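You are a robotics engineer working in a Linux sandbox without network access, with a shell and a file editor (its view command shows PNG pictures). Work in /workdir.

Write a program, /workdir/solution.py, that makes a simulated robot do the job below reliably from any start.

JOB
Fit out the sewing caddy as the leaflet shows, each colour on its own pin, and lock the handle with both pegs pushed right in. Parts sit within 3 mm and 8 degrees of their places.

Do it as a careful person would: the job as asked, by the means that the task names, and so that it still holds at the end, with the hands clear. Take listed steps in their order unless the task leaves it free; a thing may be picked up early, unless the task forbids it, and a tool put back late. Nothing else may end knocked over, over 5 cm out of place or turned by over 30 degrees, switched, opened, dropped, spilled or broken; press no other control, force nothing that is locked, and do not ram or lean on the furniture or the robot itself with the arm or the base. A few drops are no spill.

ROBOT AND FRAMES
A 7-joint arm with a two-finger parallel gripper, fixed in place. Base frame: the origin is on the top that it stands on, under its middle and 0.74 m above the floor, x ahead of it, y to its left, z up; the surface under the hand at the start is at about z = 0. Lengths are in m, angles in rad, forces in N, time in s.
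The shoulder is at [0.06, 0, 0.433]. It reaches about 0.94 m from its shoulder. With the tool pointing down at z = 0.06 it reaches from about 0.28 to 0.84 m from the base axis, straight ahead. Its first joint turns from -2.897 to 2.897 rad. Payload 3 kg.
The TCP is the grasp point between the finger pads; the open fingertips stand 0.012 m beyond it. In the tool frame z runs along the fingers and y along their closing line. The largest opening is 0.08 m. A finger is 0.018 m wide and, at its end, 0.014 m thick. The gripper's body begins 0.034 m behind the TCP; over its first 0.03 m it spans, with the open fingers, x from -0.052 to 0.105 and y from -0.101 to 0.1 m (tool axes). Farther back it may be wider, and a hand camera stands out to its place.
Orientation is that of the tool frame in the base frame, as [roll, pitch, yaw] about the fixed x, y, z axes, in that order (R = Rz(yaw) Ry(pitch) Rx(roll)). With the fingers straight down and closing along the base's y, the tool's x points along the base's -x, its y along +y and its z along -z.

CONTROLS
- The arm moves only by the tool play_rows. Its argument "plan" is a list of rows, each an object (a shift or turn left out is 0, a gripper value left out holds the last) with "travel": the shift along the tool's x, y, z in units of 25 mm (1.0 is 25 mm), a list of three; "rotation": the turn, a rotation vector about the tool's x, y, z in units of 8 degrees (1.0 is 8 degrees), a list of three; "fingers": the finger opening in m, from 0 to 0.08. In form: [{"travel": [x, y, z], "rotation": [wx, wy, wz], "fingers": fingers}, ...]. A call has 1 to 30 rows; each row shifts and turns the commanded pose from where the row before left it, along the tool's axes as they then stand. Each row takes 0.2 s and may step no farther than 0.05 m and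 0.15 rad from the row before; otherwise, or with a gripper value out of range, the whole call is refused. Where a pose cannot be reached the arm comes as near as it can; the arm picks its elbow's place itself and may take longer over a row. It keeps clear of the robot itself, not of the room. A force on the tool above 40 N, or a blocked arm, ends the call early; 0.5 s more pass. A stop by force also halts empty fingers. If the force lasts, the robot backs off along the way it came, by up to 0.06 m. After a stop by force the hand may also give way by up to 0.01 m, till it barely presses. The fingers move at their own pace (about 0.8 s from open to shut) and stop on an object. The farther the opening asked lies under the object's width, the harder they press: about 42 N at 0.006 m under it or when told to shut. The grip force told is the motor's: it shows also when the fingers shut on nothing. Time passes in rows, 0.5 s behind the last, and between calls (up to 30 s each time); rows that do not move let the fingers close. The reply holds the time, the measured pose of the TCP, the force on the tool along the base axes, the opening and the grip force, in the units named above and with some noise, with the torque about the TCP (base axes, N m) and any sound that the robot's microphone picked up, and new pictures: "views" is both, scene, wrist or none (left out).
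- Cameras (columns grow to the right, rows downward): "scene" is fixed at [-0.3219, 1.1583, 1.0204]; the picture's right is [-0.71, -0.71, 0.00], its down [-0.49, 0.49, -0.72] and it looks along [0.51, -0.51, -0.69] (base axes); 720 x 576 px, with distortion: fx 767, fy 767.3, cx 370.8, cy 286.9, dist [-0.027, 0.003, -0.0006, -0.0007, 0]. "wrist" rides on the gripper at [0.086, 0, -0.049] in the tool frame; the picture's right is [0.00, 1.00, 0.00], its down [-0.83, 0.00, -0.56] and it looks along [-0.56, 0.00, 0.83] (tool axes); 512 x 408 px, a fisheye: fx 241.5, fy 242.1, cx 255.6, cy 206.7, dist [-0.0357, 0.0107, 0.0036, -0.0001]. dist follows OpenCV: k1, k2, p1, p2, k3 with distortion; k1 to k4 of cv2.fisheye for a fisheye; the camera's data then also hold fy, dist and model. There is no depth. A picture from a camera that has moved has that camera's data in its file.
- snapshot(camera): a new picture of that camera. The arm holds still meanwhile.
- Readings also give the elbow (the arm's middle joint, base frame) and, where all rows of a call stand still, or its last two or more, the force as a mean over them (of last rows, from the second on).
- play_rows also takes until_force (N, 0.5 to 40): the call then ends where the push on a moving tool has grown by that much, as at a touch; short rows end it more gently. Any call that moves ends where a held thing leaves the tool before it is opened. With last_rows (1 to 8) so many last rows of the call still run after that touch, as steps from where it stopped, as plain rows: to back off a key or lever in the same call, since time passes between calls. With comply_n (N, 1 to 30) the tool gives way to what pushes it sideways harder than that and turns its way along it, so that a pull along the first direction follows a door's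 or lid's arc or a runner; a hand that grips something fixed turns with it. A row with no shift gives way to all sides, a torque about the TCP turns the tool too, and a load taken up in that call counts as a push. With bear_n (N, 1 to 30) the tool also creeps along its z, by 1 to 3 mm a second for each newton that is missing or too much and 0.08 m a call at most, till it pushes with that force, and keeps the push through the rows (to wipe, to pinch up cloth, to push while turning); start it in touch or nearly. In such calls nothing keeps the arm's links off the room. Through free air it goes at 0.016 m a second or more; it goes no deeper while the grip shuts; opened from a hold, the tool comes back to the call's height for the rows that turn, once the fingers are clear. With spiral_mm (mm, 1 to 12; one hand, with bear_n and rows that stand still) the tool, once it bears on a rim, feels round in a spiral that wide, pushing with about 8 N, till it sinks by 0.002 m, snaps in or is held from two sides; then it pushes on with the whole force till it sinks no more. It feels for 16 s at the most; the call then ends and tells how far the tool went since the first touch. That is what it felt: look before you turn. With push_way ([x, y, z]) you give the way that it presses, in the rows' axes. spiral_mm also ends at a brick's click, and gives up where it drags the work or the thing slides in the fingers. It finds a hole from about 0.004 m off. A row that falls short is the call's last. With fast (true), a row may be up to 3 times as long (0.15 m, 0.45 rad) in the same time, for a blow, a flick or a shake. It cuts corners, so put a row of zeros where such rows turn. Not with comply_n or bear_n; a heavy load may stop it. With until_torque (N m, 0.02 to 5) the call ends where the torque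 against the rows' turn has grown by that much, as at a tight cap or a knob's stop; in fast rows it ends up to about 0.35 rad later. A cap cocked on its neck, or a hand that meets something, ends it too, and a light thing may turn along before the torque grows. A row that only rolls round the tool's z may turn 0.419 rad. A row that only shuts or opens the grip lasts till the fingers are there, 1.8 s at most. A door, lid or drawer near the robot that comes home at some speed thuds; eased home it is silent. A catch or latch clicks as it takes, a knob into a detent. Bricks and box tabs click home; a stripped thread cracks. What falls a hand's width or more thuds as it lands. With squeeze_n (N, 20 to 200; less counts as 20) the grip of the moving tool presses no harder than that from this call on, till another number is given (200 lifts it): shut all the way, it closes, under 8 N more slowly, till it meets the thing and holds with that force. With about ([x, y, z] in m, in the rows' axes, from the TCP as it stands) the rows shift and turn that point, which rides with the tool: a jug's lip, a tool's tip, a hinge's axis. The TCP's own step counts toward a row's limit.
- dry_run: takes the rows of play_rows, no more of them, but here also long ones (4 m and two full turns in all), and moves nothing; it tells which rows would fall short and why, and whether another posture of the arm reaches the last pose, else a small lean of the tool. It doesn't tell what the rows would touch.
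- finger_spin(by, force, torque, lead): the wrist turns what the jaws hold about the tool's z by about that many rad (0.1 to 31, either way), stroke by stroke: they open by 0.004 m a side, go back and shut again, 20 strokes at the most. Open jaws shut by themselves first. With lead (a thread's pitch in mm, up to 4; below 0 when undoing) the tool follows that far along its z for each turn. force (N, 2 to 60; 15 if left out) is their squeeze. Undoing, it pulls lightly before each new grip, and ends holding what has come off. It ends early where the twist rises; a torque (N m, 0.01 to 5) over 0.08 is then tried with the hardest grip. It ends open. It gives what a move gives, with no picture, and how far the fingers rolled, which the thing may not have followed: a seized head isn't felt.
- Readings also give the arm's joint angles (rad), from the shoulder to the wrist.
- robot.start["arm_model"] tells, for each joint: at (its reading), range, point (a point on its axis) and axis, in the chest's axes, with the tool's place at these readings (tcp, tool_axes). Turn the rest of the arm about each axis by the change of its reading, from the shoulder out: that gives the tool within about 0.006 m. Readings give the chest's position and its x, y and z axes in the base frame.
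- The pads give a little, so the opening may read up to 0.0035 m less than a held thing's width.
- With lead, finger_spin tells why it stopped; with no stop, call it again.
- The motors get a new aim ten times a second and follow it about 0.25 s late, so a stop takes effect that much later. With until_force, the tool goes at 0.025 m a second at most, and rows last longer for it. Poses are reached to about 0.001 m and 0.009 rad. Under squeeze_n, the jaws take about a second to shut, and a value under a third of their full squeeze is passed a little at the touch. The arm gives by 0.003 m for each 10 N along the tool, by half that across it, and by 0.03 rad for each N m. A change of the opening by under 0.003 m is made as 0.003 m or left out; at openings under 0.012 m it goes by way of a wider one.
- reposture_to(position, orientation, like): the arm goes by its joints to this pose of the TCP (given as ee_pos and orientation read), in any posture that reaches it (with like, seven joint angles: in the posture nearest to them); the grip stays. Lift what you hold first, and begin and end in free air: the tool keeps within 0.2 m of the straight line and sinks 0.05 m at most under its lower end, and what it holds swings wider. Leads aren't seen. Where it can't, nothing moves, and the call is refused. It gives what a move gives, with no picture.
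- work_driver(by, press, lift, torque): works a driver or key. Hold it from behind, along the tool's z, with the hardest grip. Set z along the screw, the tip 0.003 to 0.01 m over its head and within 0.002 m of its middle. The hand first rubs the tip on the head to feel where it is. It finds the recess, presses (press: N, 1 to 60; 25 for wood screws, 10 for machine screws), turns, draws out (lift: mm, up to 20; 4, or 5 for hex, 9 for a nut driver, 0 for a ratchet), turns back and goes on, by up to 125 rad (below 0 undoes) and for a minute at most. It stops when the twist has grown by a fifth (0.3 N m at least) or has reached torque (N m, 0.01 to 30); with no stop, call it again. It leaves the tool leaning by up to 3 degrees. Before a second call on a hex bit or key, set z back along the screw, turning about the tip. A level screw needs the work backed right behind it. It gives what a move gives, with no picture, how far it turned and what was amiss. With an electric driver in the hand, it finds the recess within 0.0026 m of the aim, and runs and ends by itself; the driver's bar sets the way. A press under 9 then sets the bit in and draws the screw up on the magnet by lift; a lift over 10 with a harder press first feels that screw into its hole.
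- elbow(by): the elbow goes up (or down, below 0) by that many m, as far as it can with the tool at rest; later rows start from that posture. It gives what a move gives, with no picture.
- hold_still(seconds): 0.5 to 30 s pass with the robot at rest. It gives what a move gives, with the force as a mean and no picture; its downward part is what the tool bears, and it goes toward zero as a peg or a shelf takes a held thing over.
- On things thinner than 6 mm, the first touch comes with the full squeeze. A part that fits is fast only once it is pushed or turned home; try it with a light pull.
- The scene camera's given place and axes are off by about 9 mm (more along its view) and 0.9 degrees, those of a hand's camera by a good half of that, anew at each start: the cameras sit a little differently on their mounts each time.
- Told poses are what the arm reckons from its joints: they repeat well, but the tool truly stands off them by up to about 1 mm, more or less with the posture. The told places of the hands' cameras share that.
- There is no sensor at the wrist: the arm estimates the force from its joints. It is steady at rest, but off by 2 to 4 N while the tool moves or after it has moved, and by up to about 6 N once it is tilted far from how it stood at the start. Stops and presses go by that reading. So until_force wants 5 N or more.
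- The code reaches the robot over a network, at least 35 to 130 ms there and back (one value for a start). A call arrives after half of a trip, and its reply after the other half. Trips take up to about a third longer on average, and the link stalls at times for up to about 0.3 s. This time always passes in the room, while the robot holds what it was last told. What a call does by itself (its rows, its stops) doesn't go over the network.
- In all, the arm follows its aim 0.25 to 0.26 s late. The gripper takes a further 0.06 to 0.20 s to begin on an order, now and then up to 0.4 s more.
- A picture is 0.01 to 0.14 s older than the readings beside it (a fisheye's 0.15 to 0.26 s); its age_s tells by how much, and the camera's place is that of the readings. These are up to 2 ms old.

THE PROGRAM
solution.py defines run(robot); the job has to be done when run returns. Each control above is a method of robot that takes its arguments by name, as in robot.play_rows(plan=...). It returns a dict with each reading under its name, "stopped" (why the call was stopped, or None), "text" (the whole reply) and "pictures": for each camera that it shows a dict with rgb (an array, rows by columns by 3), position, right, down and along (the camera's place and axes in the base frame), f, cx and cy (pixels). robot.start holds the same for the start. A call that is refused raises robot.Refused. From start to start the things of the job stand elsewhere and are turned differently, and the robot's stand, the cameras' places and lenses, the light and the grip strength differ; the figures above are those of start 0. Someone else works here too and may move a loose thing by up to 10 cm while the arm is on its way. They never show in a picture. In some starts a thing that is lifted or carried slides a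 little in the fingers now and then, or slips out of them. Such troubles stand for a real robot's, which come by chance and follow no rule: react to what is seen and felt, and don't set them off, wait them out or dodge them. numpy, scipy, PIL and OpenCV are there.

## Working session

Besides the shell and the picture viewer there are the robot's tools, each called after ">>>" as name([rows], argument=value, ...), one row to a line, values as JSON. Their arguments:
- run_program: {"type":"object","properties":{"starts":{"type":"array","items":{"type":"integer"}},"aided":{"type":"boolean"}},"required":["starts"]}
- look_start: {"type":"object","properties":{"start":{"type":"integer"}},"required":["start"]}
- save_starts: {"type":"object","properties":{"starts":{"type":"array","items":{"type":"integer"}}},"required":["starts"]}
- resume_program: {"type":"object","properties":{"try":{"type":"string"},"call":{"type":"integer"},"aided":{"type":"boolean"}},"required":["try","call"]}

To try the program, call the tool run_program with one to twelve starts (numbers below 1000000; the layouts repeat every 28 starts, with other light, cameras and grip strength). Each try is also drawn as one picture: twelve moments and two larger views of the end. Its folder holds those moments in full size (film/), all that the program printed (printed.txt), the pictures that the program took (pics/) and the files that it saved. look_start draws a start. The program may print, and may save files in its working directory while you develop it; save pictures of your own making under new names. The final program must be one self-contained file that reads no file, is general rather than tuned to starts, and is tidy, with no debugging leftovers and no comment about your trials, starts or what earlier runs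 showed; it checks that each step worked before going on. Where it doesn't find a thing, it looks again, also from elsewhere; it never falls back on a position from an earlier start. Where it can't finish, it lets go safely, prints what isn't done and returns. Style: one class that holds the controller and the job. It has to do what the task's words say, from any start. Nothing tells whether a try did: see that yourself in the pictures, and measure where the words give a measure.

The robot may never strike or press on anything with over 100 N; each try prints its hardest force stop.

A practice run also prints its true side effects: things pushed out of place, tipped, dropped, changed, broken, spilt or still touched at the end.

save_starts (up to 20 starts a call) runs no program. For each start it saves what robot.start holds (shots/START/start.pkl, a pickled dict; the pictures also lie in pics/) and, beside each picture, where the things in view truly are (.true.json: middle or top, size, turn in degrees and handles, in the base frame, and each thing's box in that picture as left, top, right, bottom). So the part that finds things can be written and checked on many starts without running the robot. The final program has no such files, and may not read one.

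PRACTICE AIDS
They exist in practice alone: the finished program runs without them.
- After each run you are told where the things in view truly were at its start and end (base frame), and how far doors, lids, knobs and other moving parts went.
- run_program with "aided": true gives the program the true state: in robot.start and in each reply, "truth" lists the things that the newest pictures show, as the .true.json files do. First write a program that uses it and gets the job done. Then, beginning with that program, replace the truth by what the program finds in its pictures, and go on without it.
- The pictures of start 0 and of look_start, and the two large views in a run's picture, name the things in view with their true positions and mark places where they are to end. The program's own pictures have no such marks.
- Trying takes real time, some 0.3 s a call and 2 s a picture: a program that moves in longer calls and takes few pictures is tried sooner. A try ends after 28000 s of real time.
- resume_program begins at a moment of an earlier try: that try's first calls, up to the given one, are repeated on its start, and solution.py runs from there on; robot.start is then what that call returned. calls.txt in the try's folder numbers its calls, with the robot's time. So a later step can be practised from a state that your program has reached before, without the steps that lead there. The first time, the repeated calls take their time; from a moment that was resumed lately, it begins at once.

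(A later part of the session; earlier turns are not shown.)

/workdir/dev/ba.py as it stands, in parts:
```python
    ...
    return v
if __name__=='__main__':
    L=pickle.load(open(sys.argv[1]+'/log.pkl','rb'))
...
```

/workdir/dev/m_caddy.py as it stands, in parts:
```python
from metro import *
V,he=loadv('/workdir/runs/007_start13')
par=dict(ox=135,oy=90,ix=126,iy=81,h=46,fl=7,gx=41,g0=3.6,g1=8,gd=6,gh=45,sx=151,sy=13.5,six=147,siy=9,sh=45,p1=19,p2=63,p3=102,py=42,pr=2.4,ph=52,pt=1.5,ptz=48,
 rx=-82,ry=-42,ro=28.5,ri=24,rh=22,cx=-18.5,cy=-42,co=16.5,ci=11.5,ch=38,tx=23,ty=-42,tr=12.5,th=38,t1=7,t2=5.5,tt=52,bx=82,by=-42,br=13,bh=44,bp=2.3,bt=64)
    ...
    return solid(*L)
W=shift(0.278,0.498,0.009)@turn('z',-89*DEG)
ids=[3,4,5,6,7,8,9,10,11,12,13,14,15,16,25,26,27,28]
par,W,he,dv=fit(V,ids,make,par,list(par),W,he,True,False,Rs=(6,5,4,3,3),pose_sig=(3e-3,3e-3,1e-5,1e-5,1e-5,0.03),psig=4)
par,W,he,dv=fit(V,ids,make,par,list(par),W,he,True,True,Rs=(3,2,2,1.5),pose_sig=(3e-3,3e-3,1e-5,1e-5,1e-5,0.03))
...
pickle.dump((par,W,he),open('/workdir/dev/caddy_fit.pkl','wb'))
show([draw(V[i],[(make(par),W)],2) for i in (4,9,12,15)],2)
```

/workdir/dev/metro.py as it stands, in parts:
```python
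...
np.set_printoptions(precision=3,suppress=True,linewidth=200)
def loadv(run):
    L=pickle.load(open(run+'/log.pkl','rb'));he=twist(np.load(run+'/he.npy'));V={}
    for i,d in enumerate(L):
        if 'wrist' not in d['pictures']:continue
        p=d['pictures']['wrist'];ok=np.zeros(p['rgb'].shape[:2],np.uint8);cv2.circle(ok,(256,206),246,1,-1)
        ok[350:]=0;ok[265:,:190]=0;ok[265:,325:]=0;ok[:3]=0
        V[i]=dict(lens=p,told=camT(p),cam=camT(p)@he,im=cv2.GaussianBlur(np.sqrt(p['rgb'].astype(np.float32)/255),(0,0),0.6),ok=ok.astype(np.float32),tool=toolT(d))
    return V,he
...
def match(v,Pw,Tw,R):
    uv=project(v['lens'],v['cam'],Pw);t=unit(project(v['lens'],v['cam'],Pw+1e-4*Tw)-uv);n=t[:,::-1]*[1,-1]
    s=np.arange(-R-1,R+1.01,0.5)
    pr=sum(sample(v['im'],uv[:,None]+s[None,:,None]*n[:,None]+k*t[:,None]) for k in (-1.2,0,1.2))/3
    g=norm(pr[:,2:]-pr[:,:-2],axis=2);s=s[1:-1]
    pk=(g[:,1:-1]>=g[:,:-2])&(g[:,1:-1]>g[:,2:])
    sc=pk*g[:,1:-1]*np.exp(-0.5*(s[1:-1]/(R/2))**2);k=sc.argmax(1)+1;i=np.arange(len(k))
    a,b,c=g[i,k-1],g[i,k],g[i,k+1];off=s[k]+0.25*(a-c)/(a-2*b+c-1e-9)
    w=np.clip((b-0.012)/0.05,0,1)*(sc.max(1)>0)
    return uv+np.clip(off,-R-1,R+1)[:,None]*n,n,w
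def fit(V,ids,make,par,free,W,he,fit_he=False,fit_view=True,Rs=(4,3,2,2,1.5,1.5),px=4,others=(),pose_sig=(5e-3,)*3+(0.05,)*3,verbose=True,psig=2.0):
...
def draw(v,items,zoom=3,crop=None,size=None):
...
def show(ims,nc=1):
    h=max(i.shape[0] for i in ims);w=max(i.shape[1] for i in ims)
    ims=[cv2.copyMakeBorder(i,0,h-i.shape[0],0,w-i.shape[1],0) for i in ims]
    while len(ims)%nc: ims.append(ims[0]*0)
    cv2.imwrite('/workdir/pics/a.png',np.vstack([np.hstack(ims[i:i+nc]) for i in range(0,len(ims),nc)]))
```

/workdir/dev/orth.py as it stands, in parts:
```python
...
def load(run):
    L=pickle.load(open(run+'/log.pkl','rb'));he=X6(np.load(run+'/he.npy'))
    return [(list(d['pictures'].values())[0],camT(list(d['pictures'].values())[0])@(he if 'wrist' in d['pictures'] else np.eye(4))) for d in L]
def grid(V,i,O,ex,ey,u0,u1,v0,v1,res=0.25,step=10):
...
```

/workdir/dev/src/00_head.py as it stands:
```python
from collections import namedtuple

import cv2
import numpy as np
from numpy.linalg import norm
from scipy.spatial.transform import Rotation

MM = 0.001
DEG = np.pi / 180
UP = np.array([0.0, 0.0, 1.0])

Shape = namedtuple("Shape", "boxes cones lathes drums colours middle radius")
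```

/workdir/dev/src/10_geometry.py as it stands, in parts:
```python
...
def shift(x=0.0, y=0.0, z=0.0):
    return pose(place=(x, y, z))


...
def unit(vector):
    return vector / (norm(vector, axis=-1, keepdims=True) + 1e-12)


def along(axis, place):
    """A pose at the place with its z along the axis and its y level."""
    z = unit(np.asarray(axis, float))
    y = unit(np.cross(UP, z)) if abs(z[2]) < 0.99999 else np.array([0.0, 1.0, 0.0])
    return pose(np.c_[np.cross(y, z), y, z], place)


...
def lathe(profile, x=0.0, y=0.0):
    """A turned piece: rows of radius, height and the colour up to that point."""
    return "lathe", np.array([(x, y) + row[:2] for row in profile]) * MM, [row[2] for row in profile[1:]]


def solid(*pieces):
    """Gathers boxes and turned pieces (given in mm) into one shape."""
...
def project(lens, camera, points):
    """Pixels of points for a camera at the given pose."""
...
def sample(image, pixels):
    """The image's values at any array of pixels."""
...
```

View /workdir/pics/a.png

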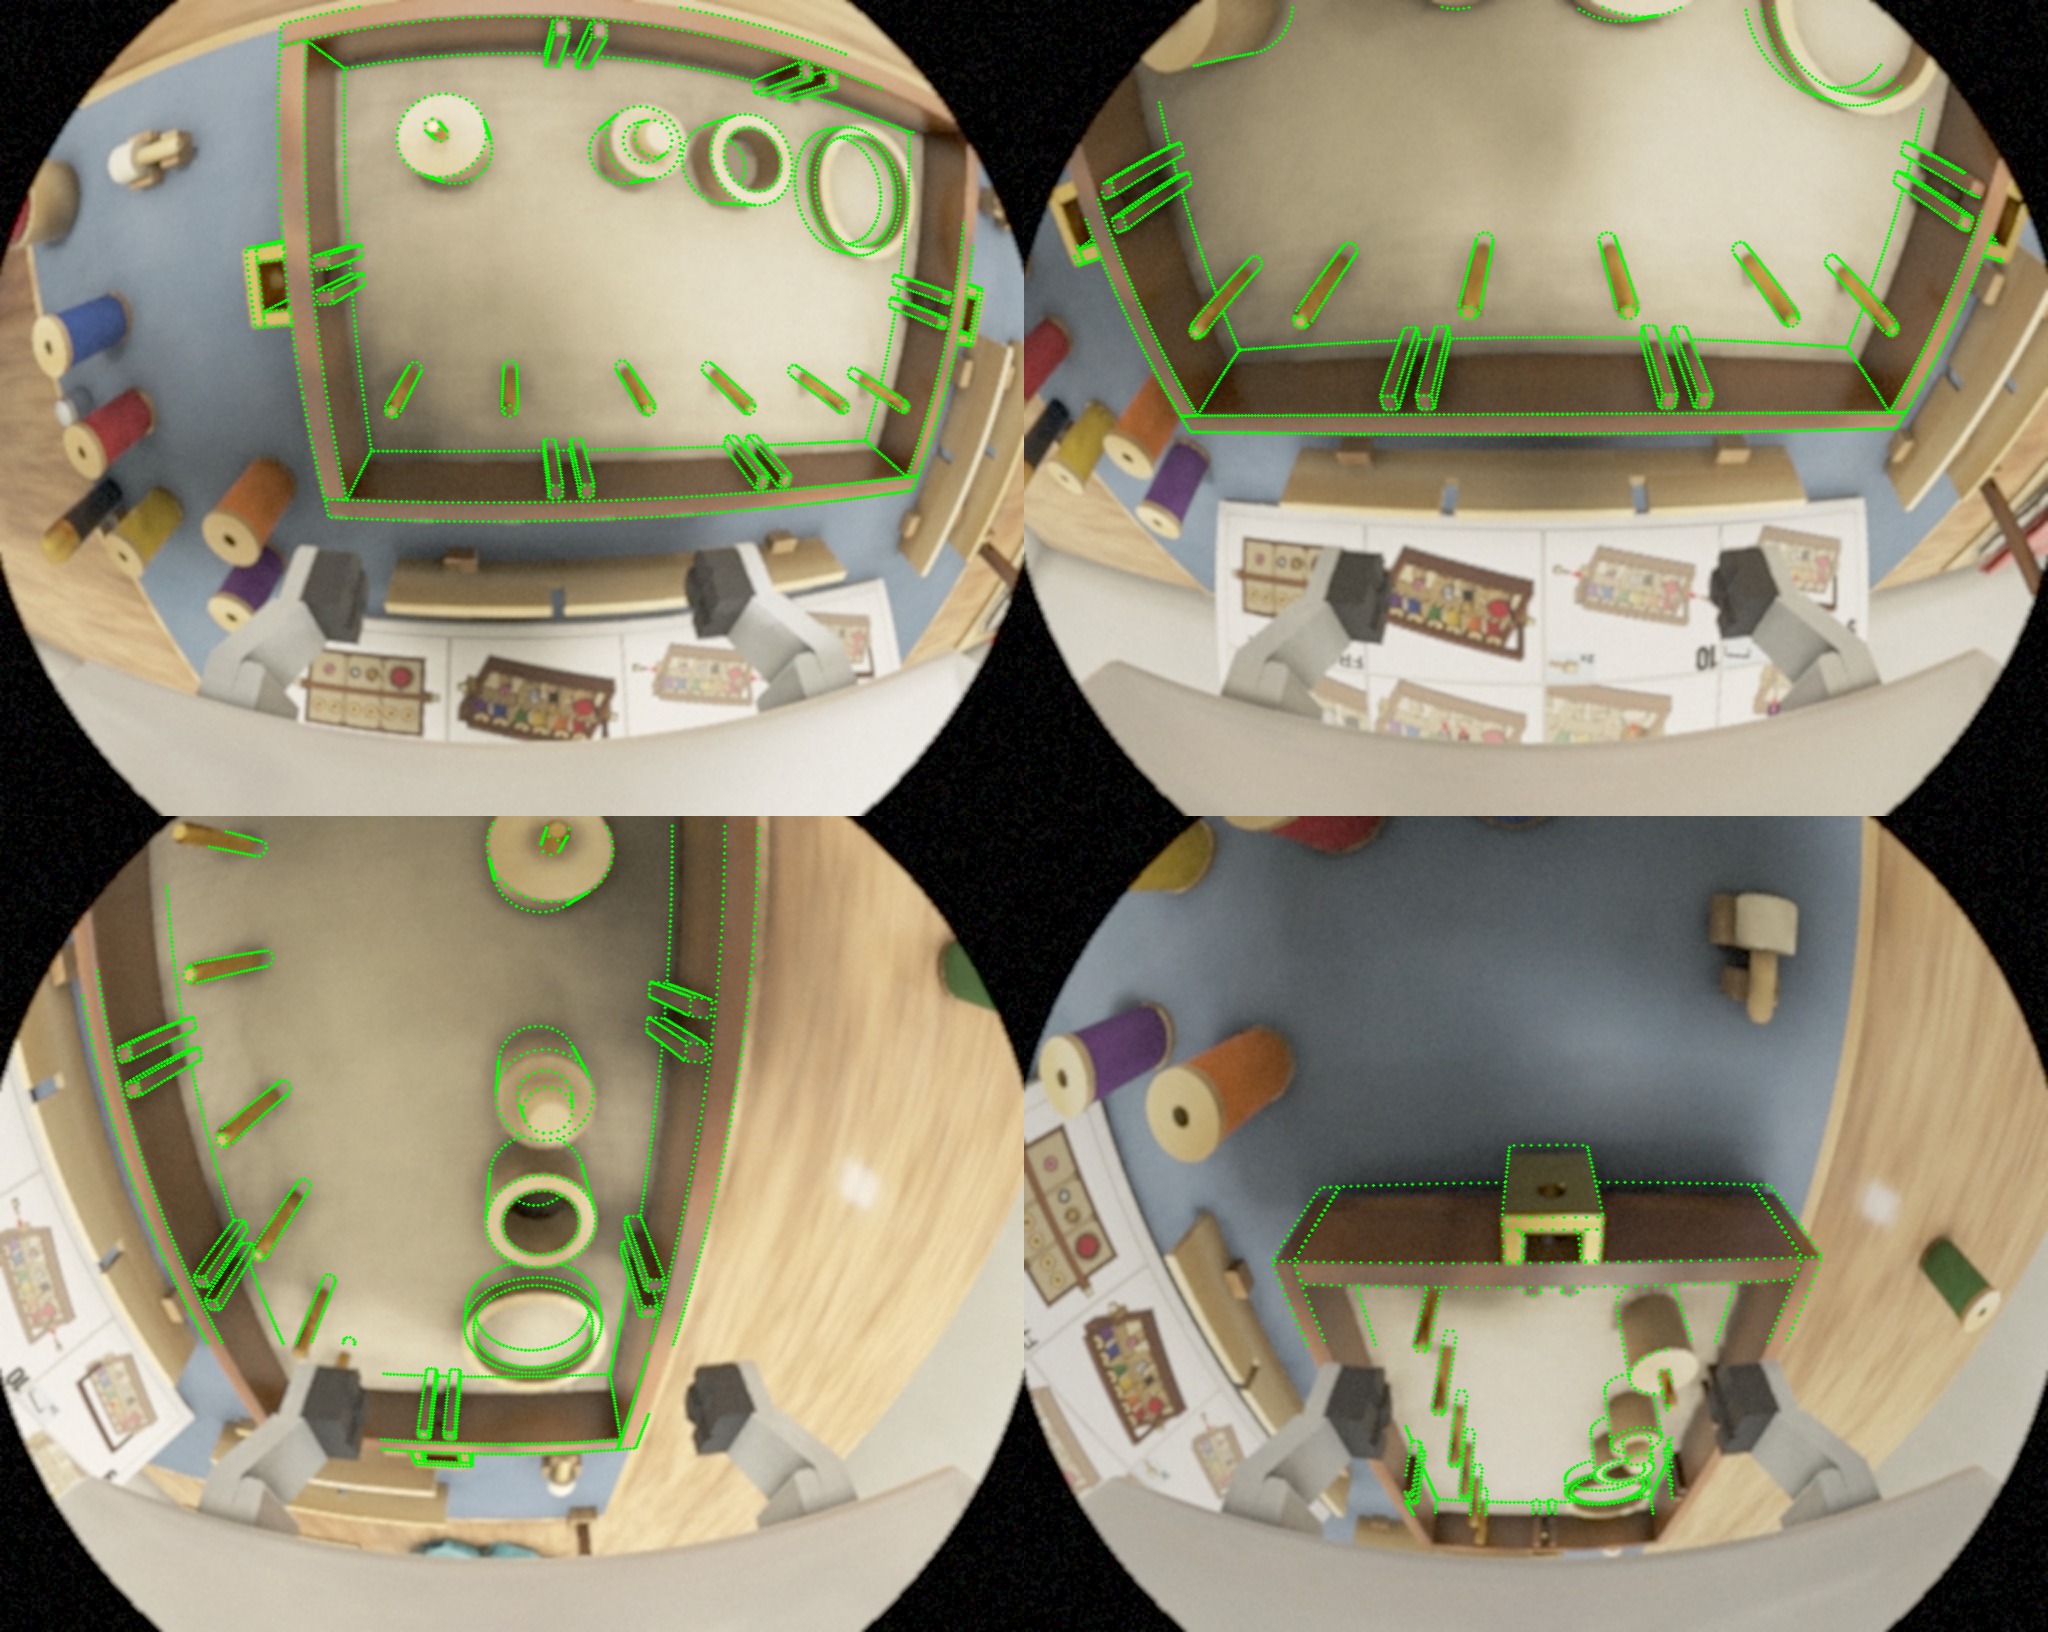

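```bash
cd /workdir/dev; export OMP_NUM_THREADS=1 OPENBLAS_NUM_THREADS=1; python3 - <<'E'
s=open('m_caddy.py').read()
s=s.replace("W=shift(0.278","par.update(pickle.load(open('/workdir/dev/caddy_fit.pkl','rb'))[0]);par.update(fl=14,rh=28,tt=55,th=42,bt=66,bh=48,ph=53,ptz=50,h=48)\nW=shift(0.278")
s=s.replace("Rs=(6,5,4,3,3)","Rs=(5,4,3,3)").replace("for i in (4,9,12,15)],2)","[100:,:] for i in (4,12)],2)")
open('m_caddy.py','w').write(s)
E
time python3 m_caddy.py
```

```text
med res 0.589 pose [277.475 499.168   9.004] [  0.      0.001 -89.256] he [-4.381 -1.075 -9.307 -0.23   0.319  0.084]
ox=135.28(0.02) oy=89.68(0.01) ix=126.05(0.01) iy=81.00(0.01) h=48.38(0.04) fl=18.69(0.05) gx=42.14(0.01) g0=3.38(0.01) g1=7.99(0.01) gd=5.39(0.02) gh=45.97(0.05) sx=149.81(0.06) sy=13.64(0.02) six=146.13(0.05) siy=8.50(0.03) sh=47.16(0.06) p1=19.04(0.02) p2=64.11(0.02) p3=102.24(0.03) py=42.97(0.02) pr=2.60(0.01) ph=52.81(0.06) pt=1.94(0.03) ptz=50.48(0.23) rx=-81.47(0.03) ry=-41.77(0.02) ro=27.32(0.02) ri=24.19(0.02) rh=27.09(0.06) cx=-18.09(0.02) cy=-42.14(0.02) co=16.17(0.01) ci=11.28(0.02) ch=38.72(0.05) tx=21.42(0.03) ty=-41.91(0.03) tr=12.00(0.02) th=43.67(0.09) t1=6.61(0.06) t2=5.23(0.05) tt=56.25(0.13) bx=83.06(0.03) by=-42.23(0.02) br=13.07(0.02) bh=48.67(0.06) bp=1.96(0.03) bt=64.77(0.12)
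med res 0.34 pose [277.236 499.139   9.004] [  0.      0.001 -89.344] he [-4.224 -1.615 -8.655 -0.208  0.274  0.118]
ox=135.28(0.12) oy=89.61(0.08) ix=125.97(0.11) iy=80.95(0.07) h=47.57(0.13) fl=18.69(0.12) gx=42.13(0.04) g0=3.34(0.01) g1=8.05(0.02) gd=5.48(0.02) gh=45.16(0.13) sx=151.06(0.14) sy=13.58(0.03) six=145.67(0.13) siy=8.33(0.04) sh=47.31(0.13) p1=19.03(0.02) p2=64.09(0.06) p3=102.27(0.09) py=43.05(0.04) pr=2.65(0.01) ph=51.95(0.14) pt=1.89(0.03) ptz=49.59(0.26) rx=-82.32(0.08) ry=-41.88(0.04) ro=27.88(0.04) ri=24.10(0.03) rh=26.31(0.13) cx=-18.03(0.03) cy=-42.05(0.04) co=16.20(0.02) ci=11.29(0.02) ch=37.77(0.13) tx=20.94(0.03) ty=-42.01(0.04) tr=12.03(0.02) th=43.64(0.14) t1=6.43(0.05) t2=4.65(0.04) tt=55.83(0.15) bx=83.12(0.08) by=-42.06(0.04) br=13.12(0.02) bh=47.88(0.13) bp=2.03(0.03) bt=63.89(0.19)
[0.143 0.233 0.242 1.035 1.088 0.583]
real	0m53.880s
user	0m53.457s
sys	0m0.394s
```

View /workdir/pics/a.png

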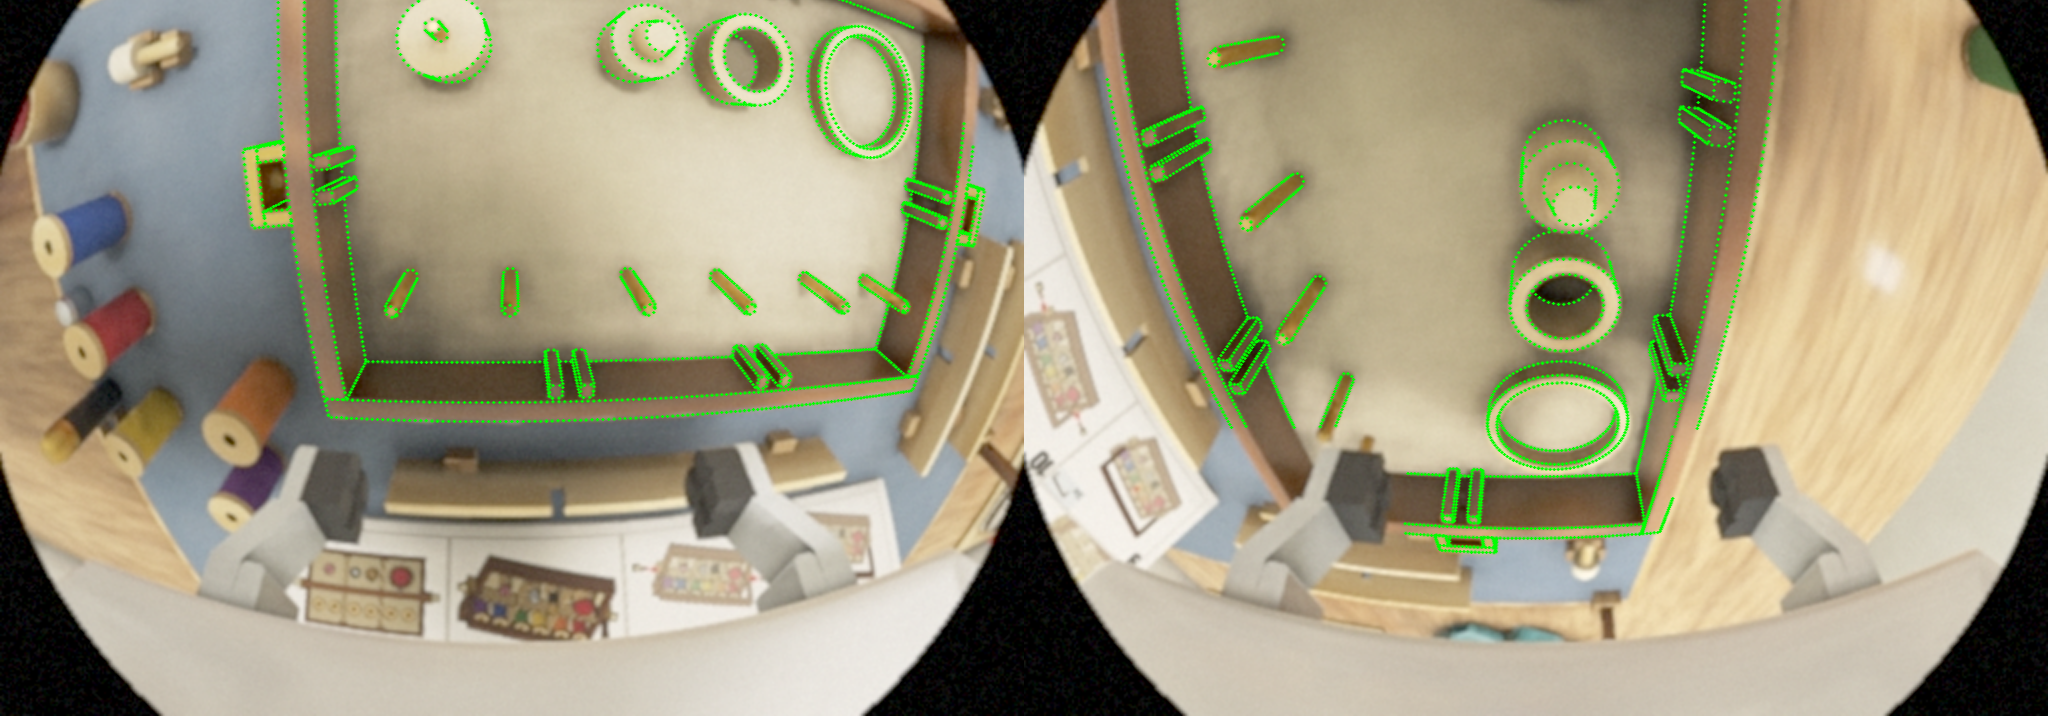

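```bash
cd /workdir/dev; cat > m_look.py <<'E'
from metro import *
V,he=loadv('/workdir/runs/007_start13')
he=pickle.load(open('/workdir/dev/caddy_fit.pkl','rb'))[2]
def crop(v,P,half,size=250):
    cam=v['told']@he;eye=cam[:3,3];z=unit(np.array(P)-eye);x=unit(np.cross(z,UP)) if abs(z[2])<0.999 else np.array([1.,0,0]);y=np.cross(z,x)
    g=np.linspace(-half,half,size);Q=np.array(P)+g[None,:,None]*x+g[:,None,None]*y
    m=project(v['lens'],cam,Q).astype(np.float32)
    im=cv2.remap(v['lens']['rgb'],m,None,cv2.INTER_CUBIC)[:,:,::-1]
    return (255*(im/max(im.max(),60))**0.7).astype(np.uint8),sample(v['ok'],project(v['lens'],cam,np.array([P])))[0],norm(np.array(P)-eye),z[2]
if __name__=='__main__':
  ims=[]
  for P,half in (((0.345,0.226,0.035),0.036),((0.297,0.159,0.015),0.018),((0.217,0.183,0.038),0.04),((0.403,0.172,0.046),0.045),((0.339,0.173,0.021),0.02),((0.211,0.719,0.026),0.028)):
    C=[(i,)+crop(V[i],P,half) for i in V];C=[c for c in C if c[2]>0.5];C.sort(key=lambda c:c[3]);C=sorted(C[:14],key=lambda c:c[4])[::2]
    ims+=[cv2.putText(c[1].copy(),str(c[0]),(2,15),0,0.5,(0,255,255),1) for c in C[:7]]
  show(ims,7)
E
python3 m_look.py
```

```text
(no output)
```

View /workdir/pics/a.png

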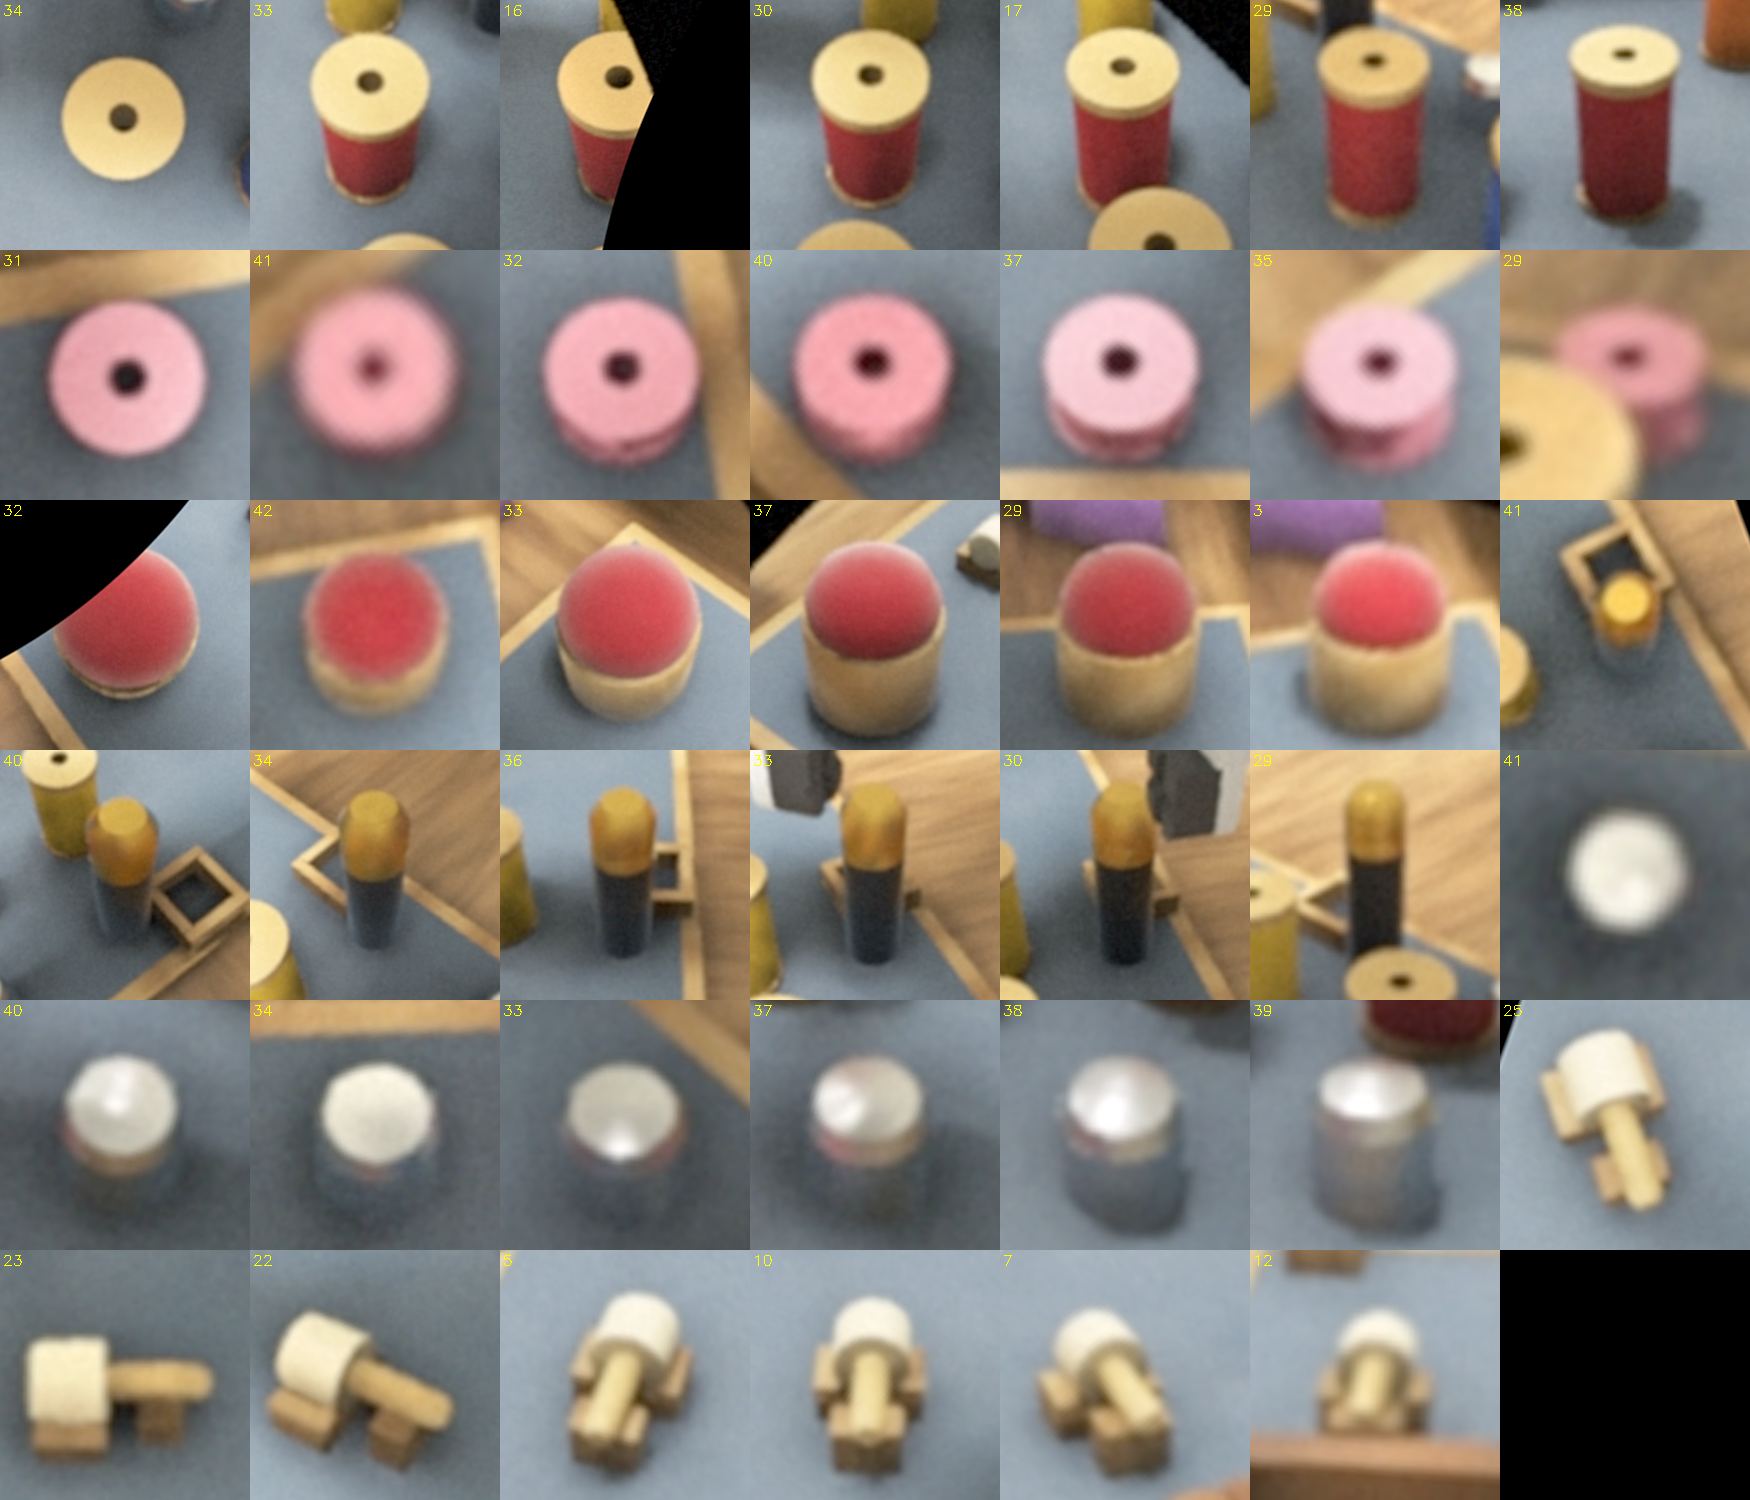

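```bash
cd /workdir/dev; export OMP_NUM_THREADS=1 OPENBLAS_NUM_THREADS=1; cat > m_small.py <<'E'
from metro import *
from types import SimpleNamespace as NS
V,he=loadv('/workdir/runs/007_start13')
he=pickle.load(open('/workdir/dev/caddy_fit.pkl','rb'))[2]
def L(*rows): return solid(lathe([r if len(r)==3 else r+('a',) for r in rows]))
def reel(p):
    p=NS(**p);return L((0,0),(p.r,0),(p.r,p.f),(p.t,p.f),(p.t,p.h-p.f,'t'),(p.r,p.h-p.f),(p.r,p.h),(p.i,p.h),(p.i,p.h-20))
def bob(p):
    p=NS(**p);return L((0,0),(p.r,0),(p.r,1.5),(p.t,1.5),(p.t,p.h-1.5),(p.r,p.h-1.5),(p.r,p.h),(p.i,p.h),(p.i,0))
def cush(p):
    p=NS(**p);return L((0,0),(p.r,0),(p.r,p.c),(p.d,p.c),*[(p.d*np.cos(a),p.c+(p.h-p.c)*np.sin(a),'r') for a in np.radians([15,30,45,60,75,89.99])])
def needle(p):
    p=NS(**p);return L((0,0),(p.r,0),(p.r,p.c),(p.k,p.c,'b'),(p.k,p.d,'b'),(p.t,p.h,'b'),(0,p.h,'b'))
def thim(p):
    p=NS(**p);return L((p.r,0),(p.k,p.d),(p.t,p.h,'b'),(0,p.h,'c'))
def peg(p):
    p=NS(**p);return L((0,0),(p.r,0),(p.r,p.c),(p.k,p.c),(p.k,p.d,'b'),(p.t,p.h,'b'),(0,p.h,'b'))
ims=[];far=list(range(29,43));fix=(3e-3,3e-3,1e-5,1e-5,1e-5,1e-5)
for make,par,W,ids,sig in ((reel,dict(r=14.5,f=3,t=13.3,h=52,i=3),shift(.345,.226,.008),far,fix),(reel,dict(r=14.5,f=3,t=13.3,h=52,i=3),shift(.291,.223,.008),far,fix),
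   (bob,dict(r=10.5,t=9.3,h=12,i=2.5),shift(.297,.159,.008),far,fix),(cush,dict(r=23,c=36,d=22,h=57),shift(.217,.183,.008),far+[3,17],fix),
   (needle,dict(r=10,c=48,k=11,d=66,t=7,h=74),shift(.403,.172,.008),far,fix),(thim,dict(r=10.5,k=9.3,d=19,t=7.5,h=23),shift(.339,.173,.008),far,fix),
   (peg,dict(r=9,c=17,k=4,d=37,t=2.5,h=40),along((0,-1,-0.07),(.211,.739,.027)),[6,7,10,11,12,19,20,21,22,23,24,25],(3e-3,)*3+(.1,.1,1e-5))):
    _,W,_,_=fit(V,ids,make,par,[],W,he,False,False,Rs=(6,4,3),pose_sig=sig,verbose=False,px=2.5)
    par,W,_,_=fit(V,ids,make,par,list(par),W,he,False,True,Rs=(4,3,3,2,2),pose_sig=sig,px=2.5)
    ids=sorted(ids,key=lambda i:norm(V[i]['cam'][:3,3]-W[:3,3]))
    ims+=[draw(V[i],[(make(par),W)],3,size=230) for i in ids[1:8:2]]
show(ims,8)
E
python3 m_small.py
```

```text
med res 0.384 pose [345.102 227.33    7.982] [-0. -0. -0.] he [-4.224 -1.615 -8.655 -0.208  0.274  0.118]
r=14.86(0.02) f=0.90(0.08) t=13.31(0.02) h=49.80(0.10) i=2.86(0.04)
med res 0.354 pose [290.675 224.669   7.973] [-0. -0. -0.] he [-4.224 -1.615 -8.655 -0.208  0.274  0.118]
r=14.88(0.02) f=0.82(0.08) t=13.51(0.03) h=49.29(0.10) i=3.00(0.04)
med res 0.282 pose [296.601 159.393   7.971] [-0.  0.  0.] he [-4.224 -1.615 -8.655 -0.208  0.274  0.118]
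r=10.74(0.02) t=8.18(0.11) h=10.97(0.11) i=2.14(0.05)
med res 0.46 pose [216.399 183.331   8.03 ] [ 0. -0.  0.] he [-4.224 -1.615 -8.655 -0.208  0.274  0.118]
r=22.72(0.03) c=36.77(0.09) d=21.93(0.04) h=57.49(0.13)
med res 0.377 pose [402.356 172.538   7.988] [-0. -0.  0.] he [-4.224 -1.615 -8.655 -0.208  0.274  0.118]
r=9.50(0.03) c=50.26(0.10) k=10.73(0.03) d=66.12(0.17) t=6.97(0.03) h=72.98(0.09)
med res 0.2 pose [338.386 173.824   7.987] [-0. -0.  0.] he [-4.224 -1.615 -8.655 -0.208  0.274  0.118]
r=10.35(0.06) k=8.23(0.03) d=20.02(0.17) t=8.29(0.02) h=20.12(0.15)
med res 0.314 pose [209.943 739.007  23.743] [  0.027  88.246 -89.406] he [-4.224 -1.615 -8.655 -0.208  0.274  0.118]
r=9.04(0.04) c=16.11(0.09) k=3.98(0.03) d=36.96(0.20) t=1.99(0.09) h=39.27(0.14)
```

View /workdir/pics/a.png

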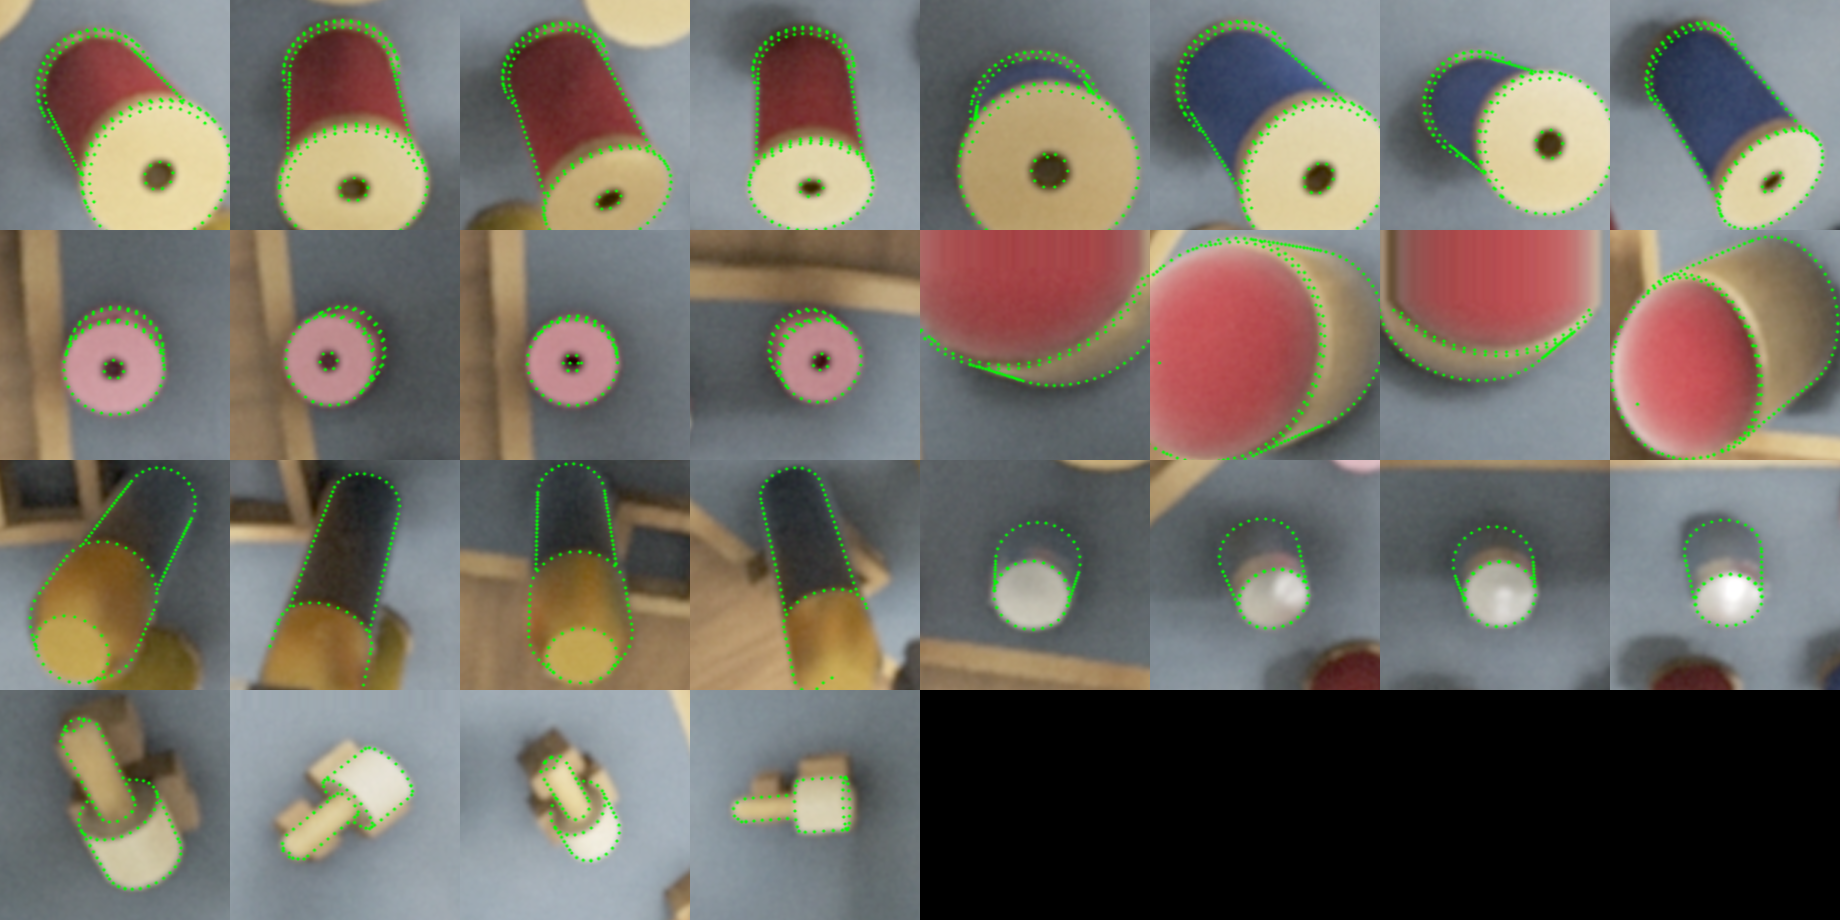

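```bash
cd /workdir/dev; export OMP_NUM_THREADS=1 OPENBLAS_NUM_THREADS=1; python3 - <<'E'
s=open('metro.py').read()
s=s.replace("np.sqrt(p['rgb'].astype(np.float32)/255)","(p['rgb'].astype(np.float32)/255)**GAM").replace("def loadv","import os;GAM=float(os.environ.get('GAM',2.0))\ndef loadv")
s=s.replace("    g=norm(pr[:,2:]","    pr=pr/(pr.mean((1,2),keepdims=True)+0.003)**(1-0.5/GAM)*0.5/GAM\n    g=norm(pr[:,2:]")
open('metro.py','w').write(s)
s=open('m_small.py').read()
s=s.replace(".008)",".0065)").replace("he=pickle.load","he=pickle.load")
open('m_small.py','w').write(s)
E
(GAM=1 python3 m_small.py | grep -v ^med > /tmp/g1 &  GAM=2.2 python3 m_small.py | grep -v ^med > /tmp/g2; wait); sleep 2; cat /tmp/g1; echo; cat /tmp/g2
python3 - <<'E'
import pickle,cv2,numpy as np
L=pickle.load(open('/workdir/runs/005_start0/log.pkl','rb'))
ims=[(255*(d['pictures']['wrist']['rgb'][240:408,60:300,::-1]/255.)**0.6).astype(np.uint8) for d in L if d['tag'] in('w0.08','w0.04','w0.01')]
cv2.imwrite('/workdir/pics/a.png',cv2.resize(np.hstack(ims),None,fx=2.7,fy=2.7,interpolation=cv2.INTER_CUBIC))
E
```

```text
r=14.76(0.02) f=0.56(0.06) t=13.53(0.02) h=51.51(0.08) i=3.15(0.04)
r=14.68(0.02) f=3.57(0.10) t=13.50(0.03) h=51.72(0.09) i=3.23(0.03)
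r=10.63(0.02) t=8.62(0.09) h=12.05(0.11) i=2.46(0.04)
r=22.79(0.03) c=36.96(0.10) d=21.80(0.04) h=57.36(0.17)
r=9.72(0.03) c=51.46(0.10) k=11.03(0.03) d=66.95(0.17) t=7.01(0.03) h=73.89(0.09)
r=10.10(0.07) k=8.05(0.04) d=21.10(0.18) t=8.15(0.02) h=21.28(0.15)
r=8.95(0.04) c=15.85(0.09) k=3.87(0.03) d=36.95(0.16) t=1.90(0.10) h=39.13(0.13)

r=14.44(0.02) f=0.28(0.05) t=14.02(0.02) h=52.50(0.08) i=3.54(0.03)
r=14.51(0.02) f=0.67(0.07) t=13.69(0.03) h=51.93(0.10) i=3.58(0.03)
r=10.34(0.02) t=7.88(0.10) h=12.29(0.11) i=2.93(0.04)
r=22.88(0.03) c=36.82(0.11) d=22.18(0.04) h=56.88(0.17)
r=10.46(0.03) c=51.91(0.09) k=11.23(0.03) d=67.30(0.15) t=6.95(0.03) h=73.74(0.09)
r=10.05(0.09) k=7.75(0.04) d=21.30(0.18) t=7.83(0.02) h=21.42(0.15)
r=8.85(0.04) c=15.35(0.09) k=3.51(0.03) d=36.80(0.19) t=1.70(0.12) h=38.65(0.14)
```

View /workdir/pics/a.png

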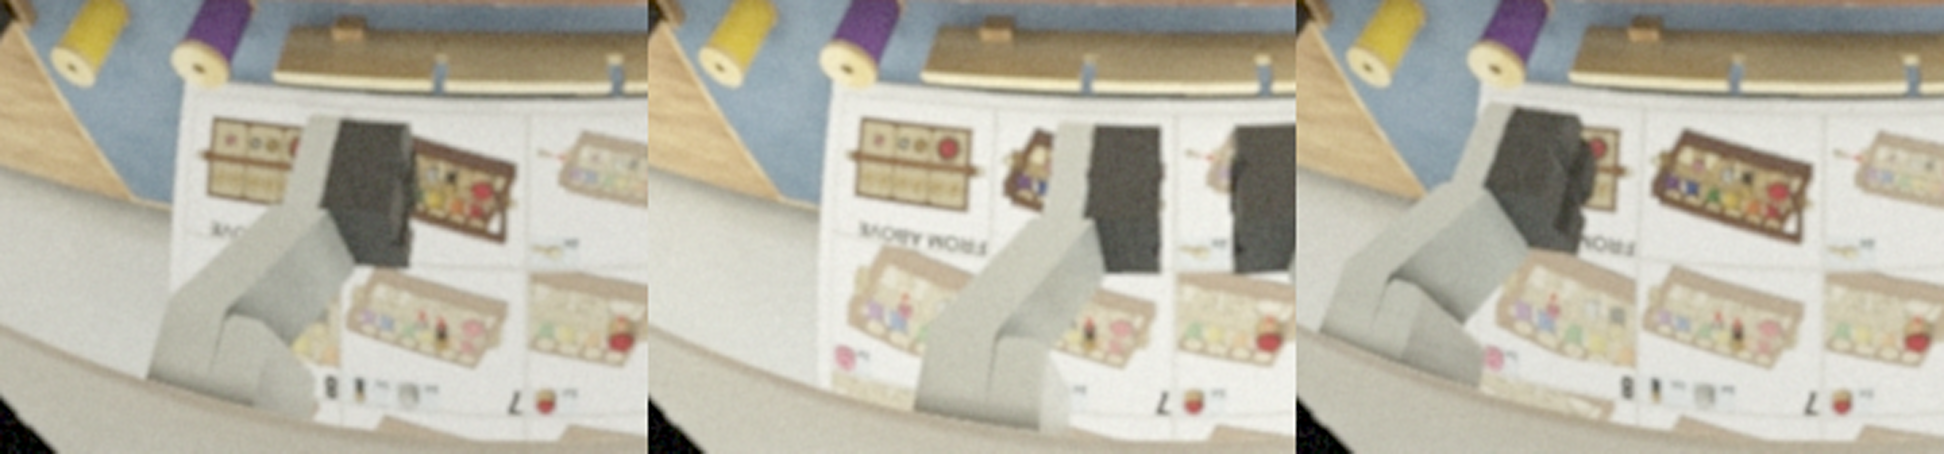

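```bash
cd /workdir/dev; export OMP_NUM_THREADS=1 OPENBLAS_NUM_THREADS=1; sed -i "s/'GAM',2.0/'GAM',1.6/" metro.py
python3 - <<'E'
from metro import *
import orth
V,he=loadv('/workdir/runs/007_start13')
he=pickle.load(open('/workdir/dev/caddy_fit.pkl','rb'))[2]
W={i:(v['lens'],shift(z=0.0025)@v['told']@he) for i,v in V.items()}
c=np.cos(0.8*DEG);s=np.sin(0.8*DEG);ex=np.array([c,s,0]);ey=np.array([-s,c,0])
ims=[orth.grid(W,9,np.array([0.4325,0.501,0.009])-0.003*ex,-ey,UP,-135,135,-5,45,0.28),
orth.grid(W,18,np.array([0.3705,0.715,0.009])-0.003*ey,ex,UP,-135,135,-5,45,0.28),
orth.grid(W,19,np.array([0.3235,0.838,0.009])-0.008*ey,ex,UP,-160,160,-5,135,0.33),
orth.grid(W,20,np.array([0.3235,0.838,0.009])-0.008*ey,ex,UP,-160,-60,-5,135,0.33),
orth.grid(W,16,np.array([0.2773,0.4991,0.009])-0.151*ey,ex,UP,-25,25,-5,60,0.15),
orth.grid(W,23,np.array([0.3235,0.838,0.009])-0.145*ex,-ey,UP,-30,30,-5,135,0.33),
orth.grid(W,24,np.array([0.3235,0.838,0.009])-0.145*ex,-ey,UP,-30,30,-5,135,0.33)]
pad=lambda i,h:cv2.copyMakeBorder(i,0,h-i.shape[0],0,4,0)
r1=np.hstack([pad(i,180) for i in ims[:2]]);r2=np.hstack([pad(i,440) for i in ims[2:]])
w=max(r1.shape[1],r2.shape[1]);cv2.imwrite('/workdir/pics/a.png',np.vstack([cv2.copyMakeBorder(r,0,0,0,w-r.shape[1],0) for r in (r1,r2)]))
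E
```

```text
(no output)
```

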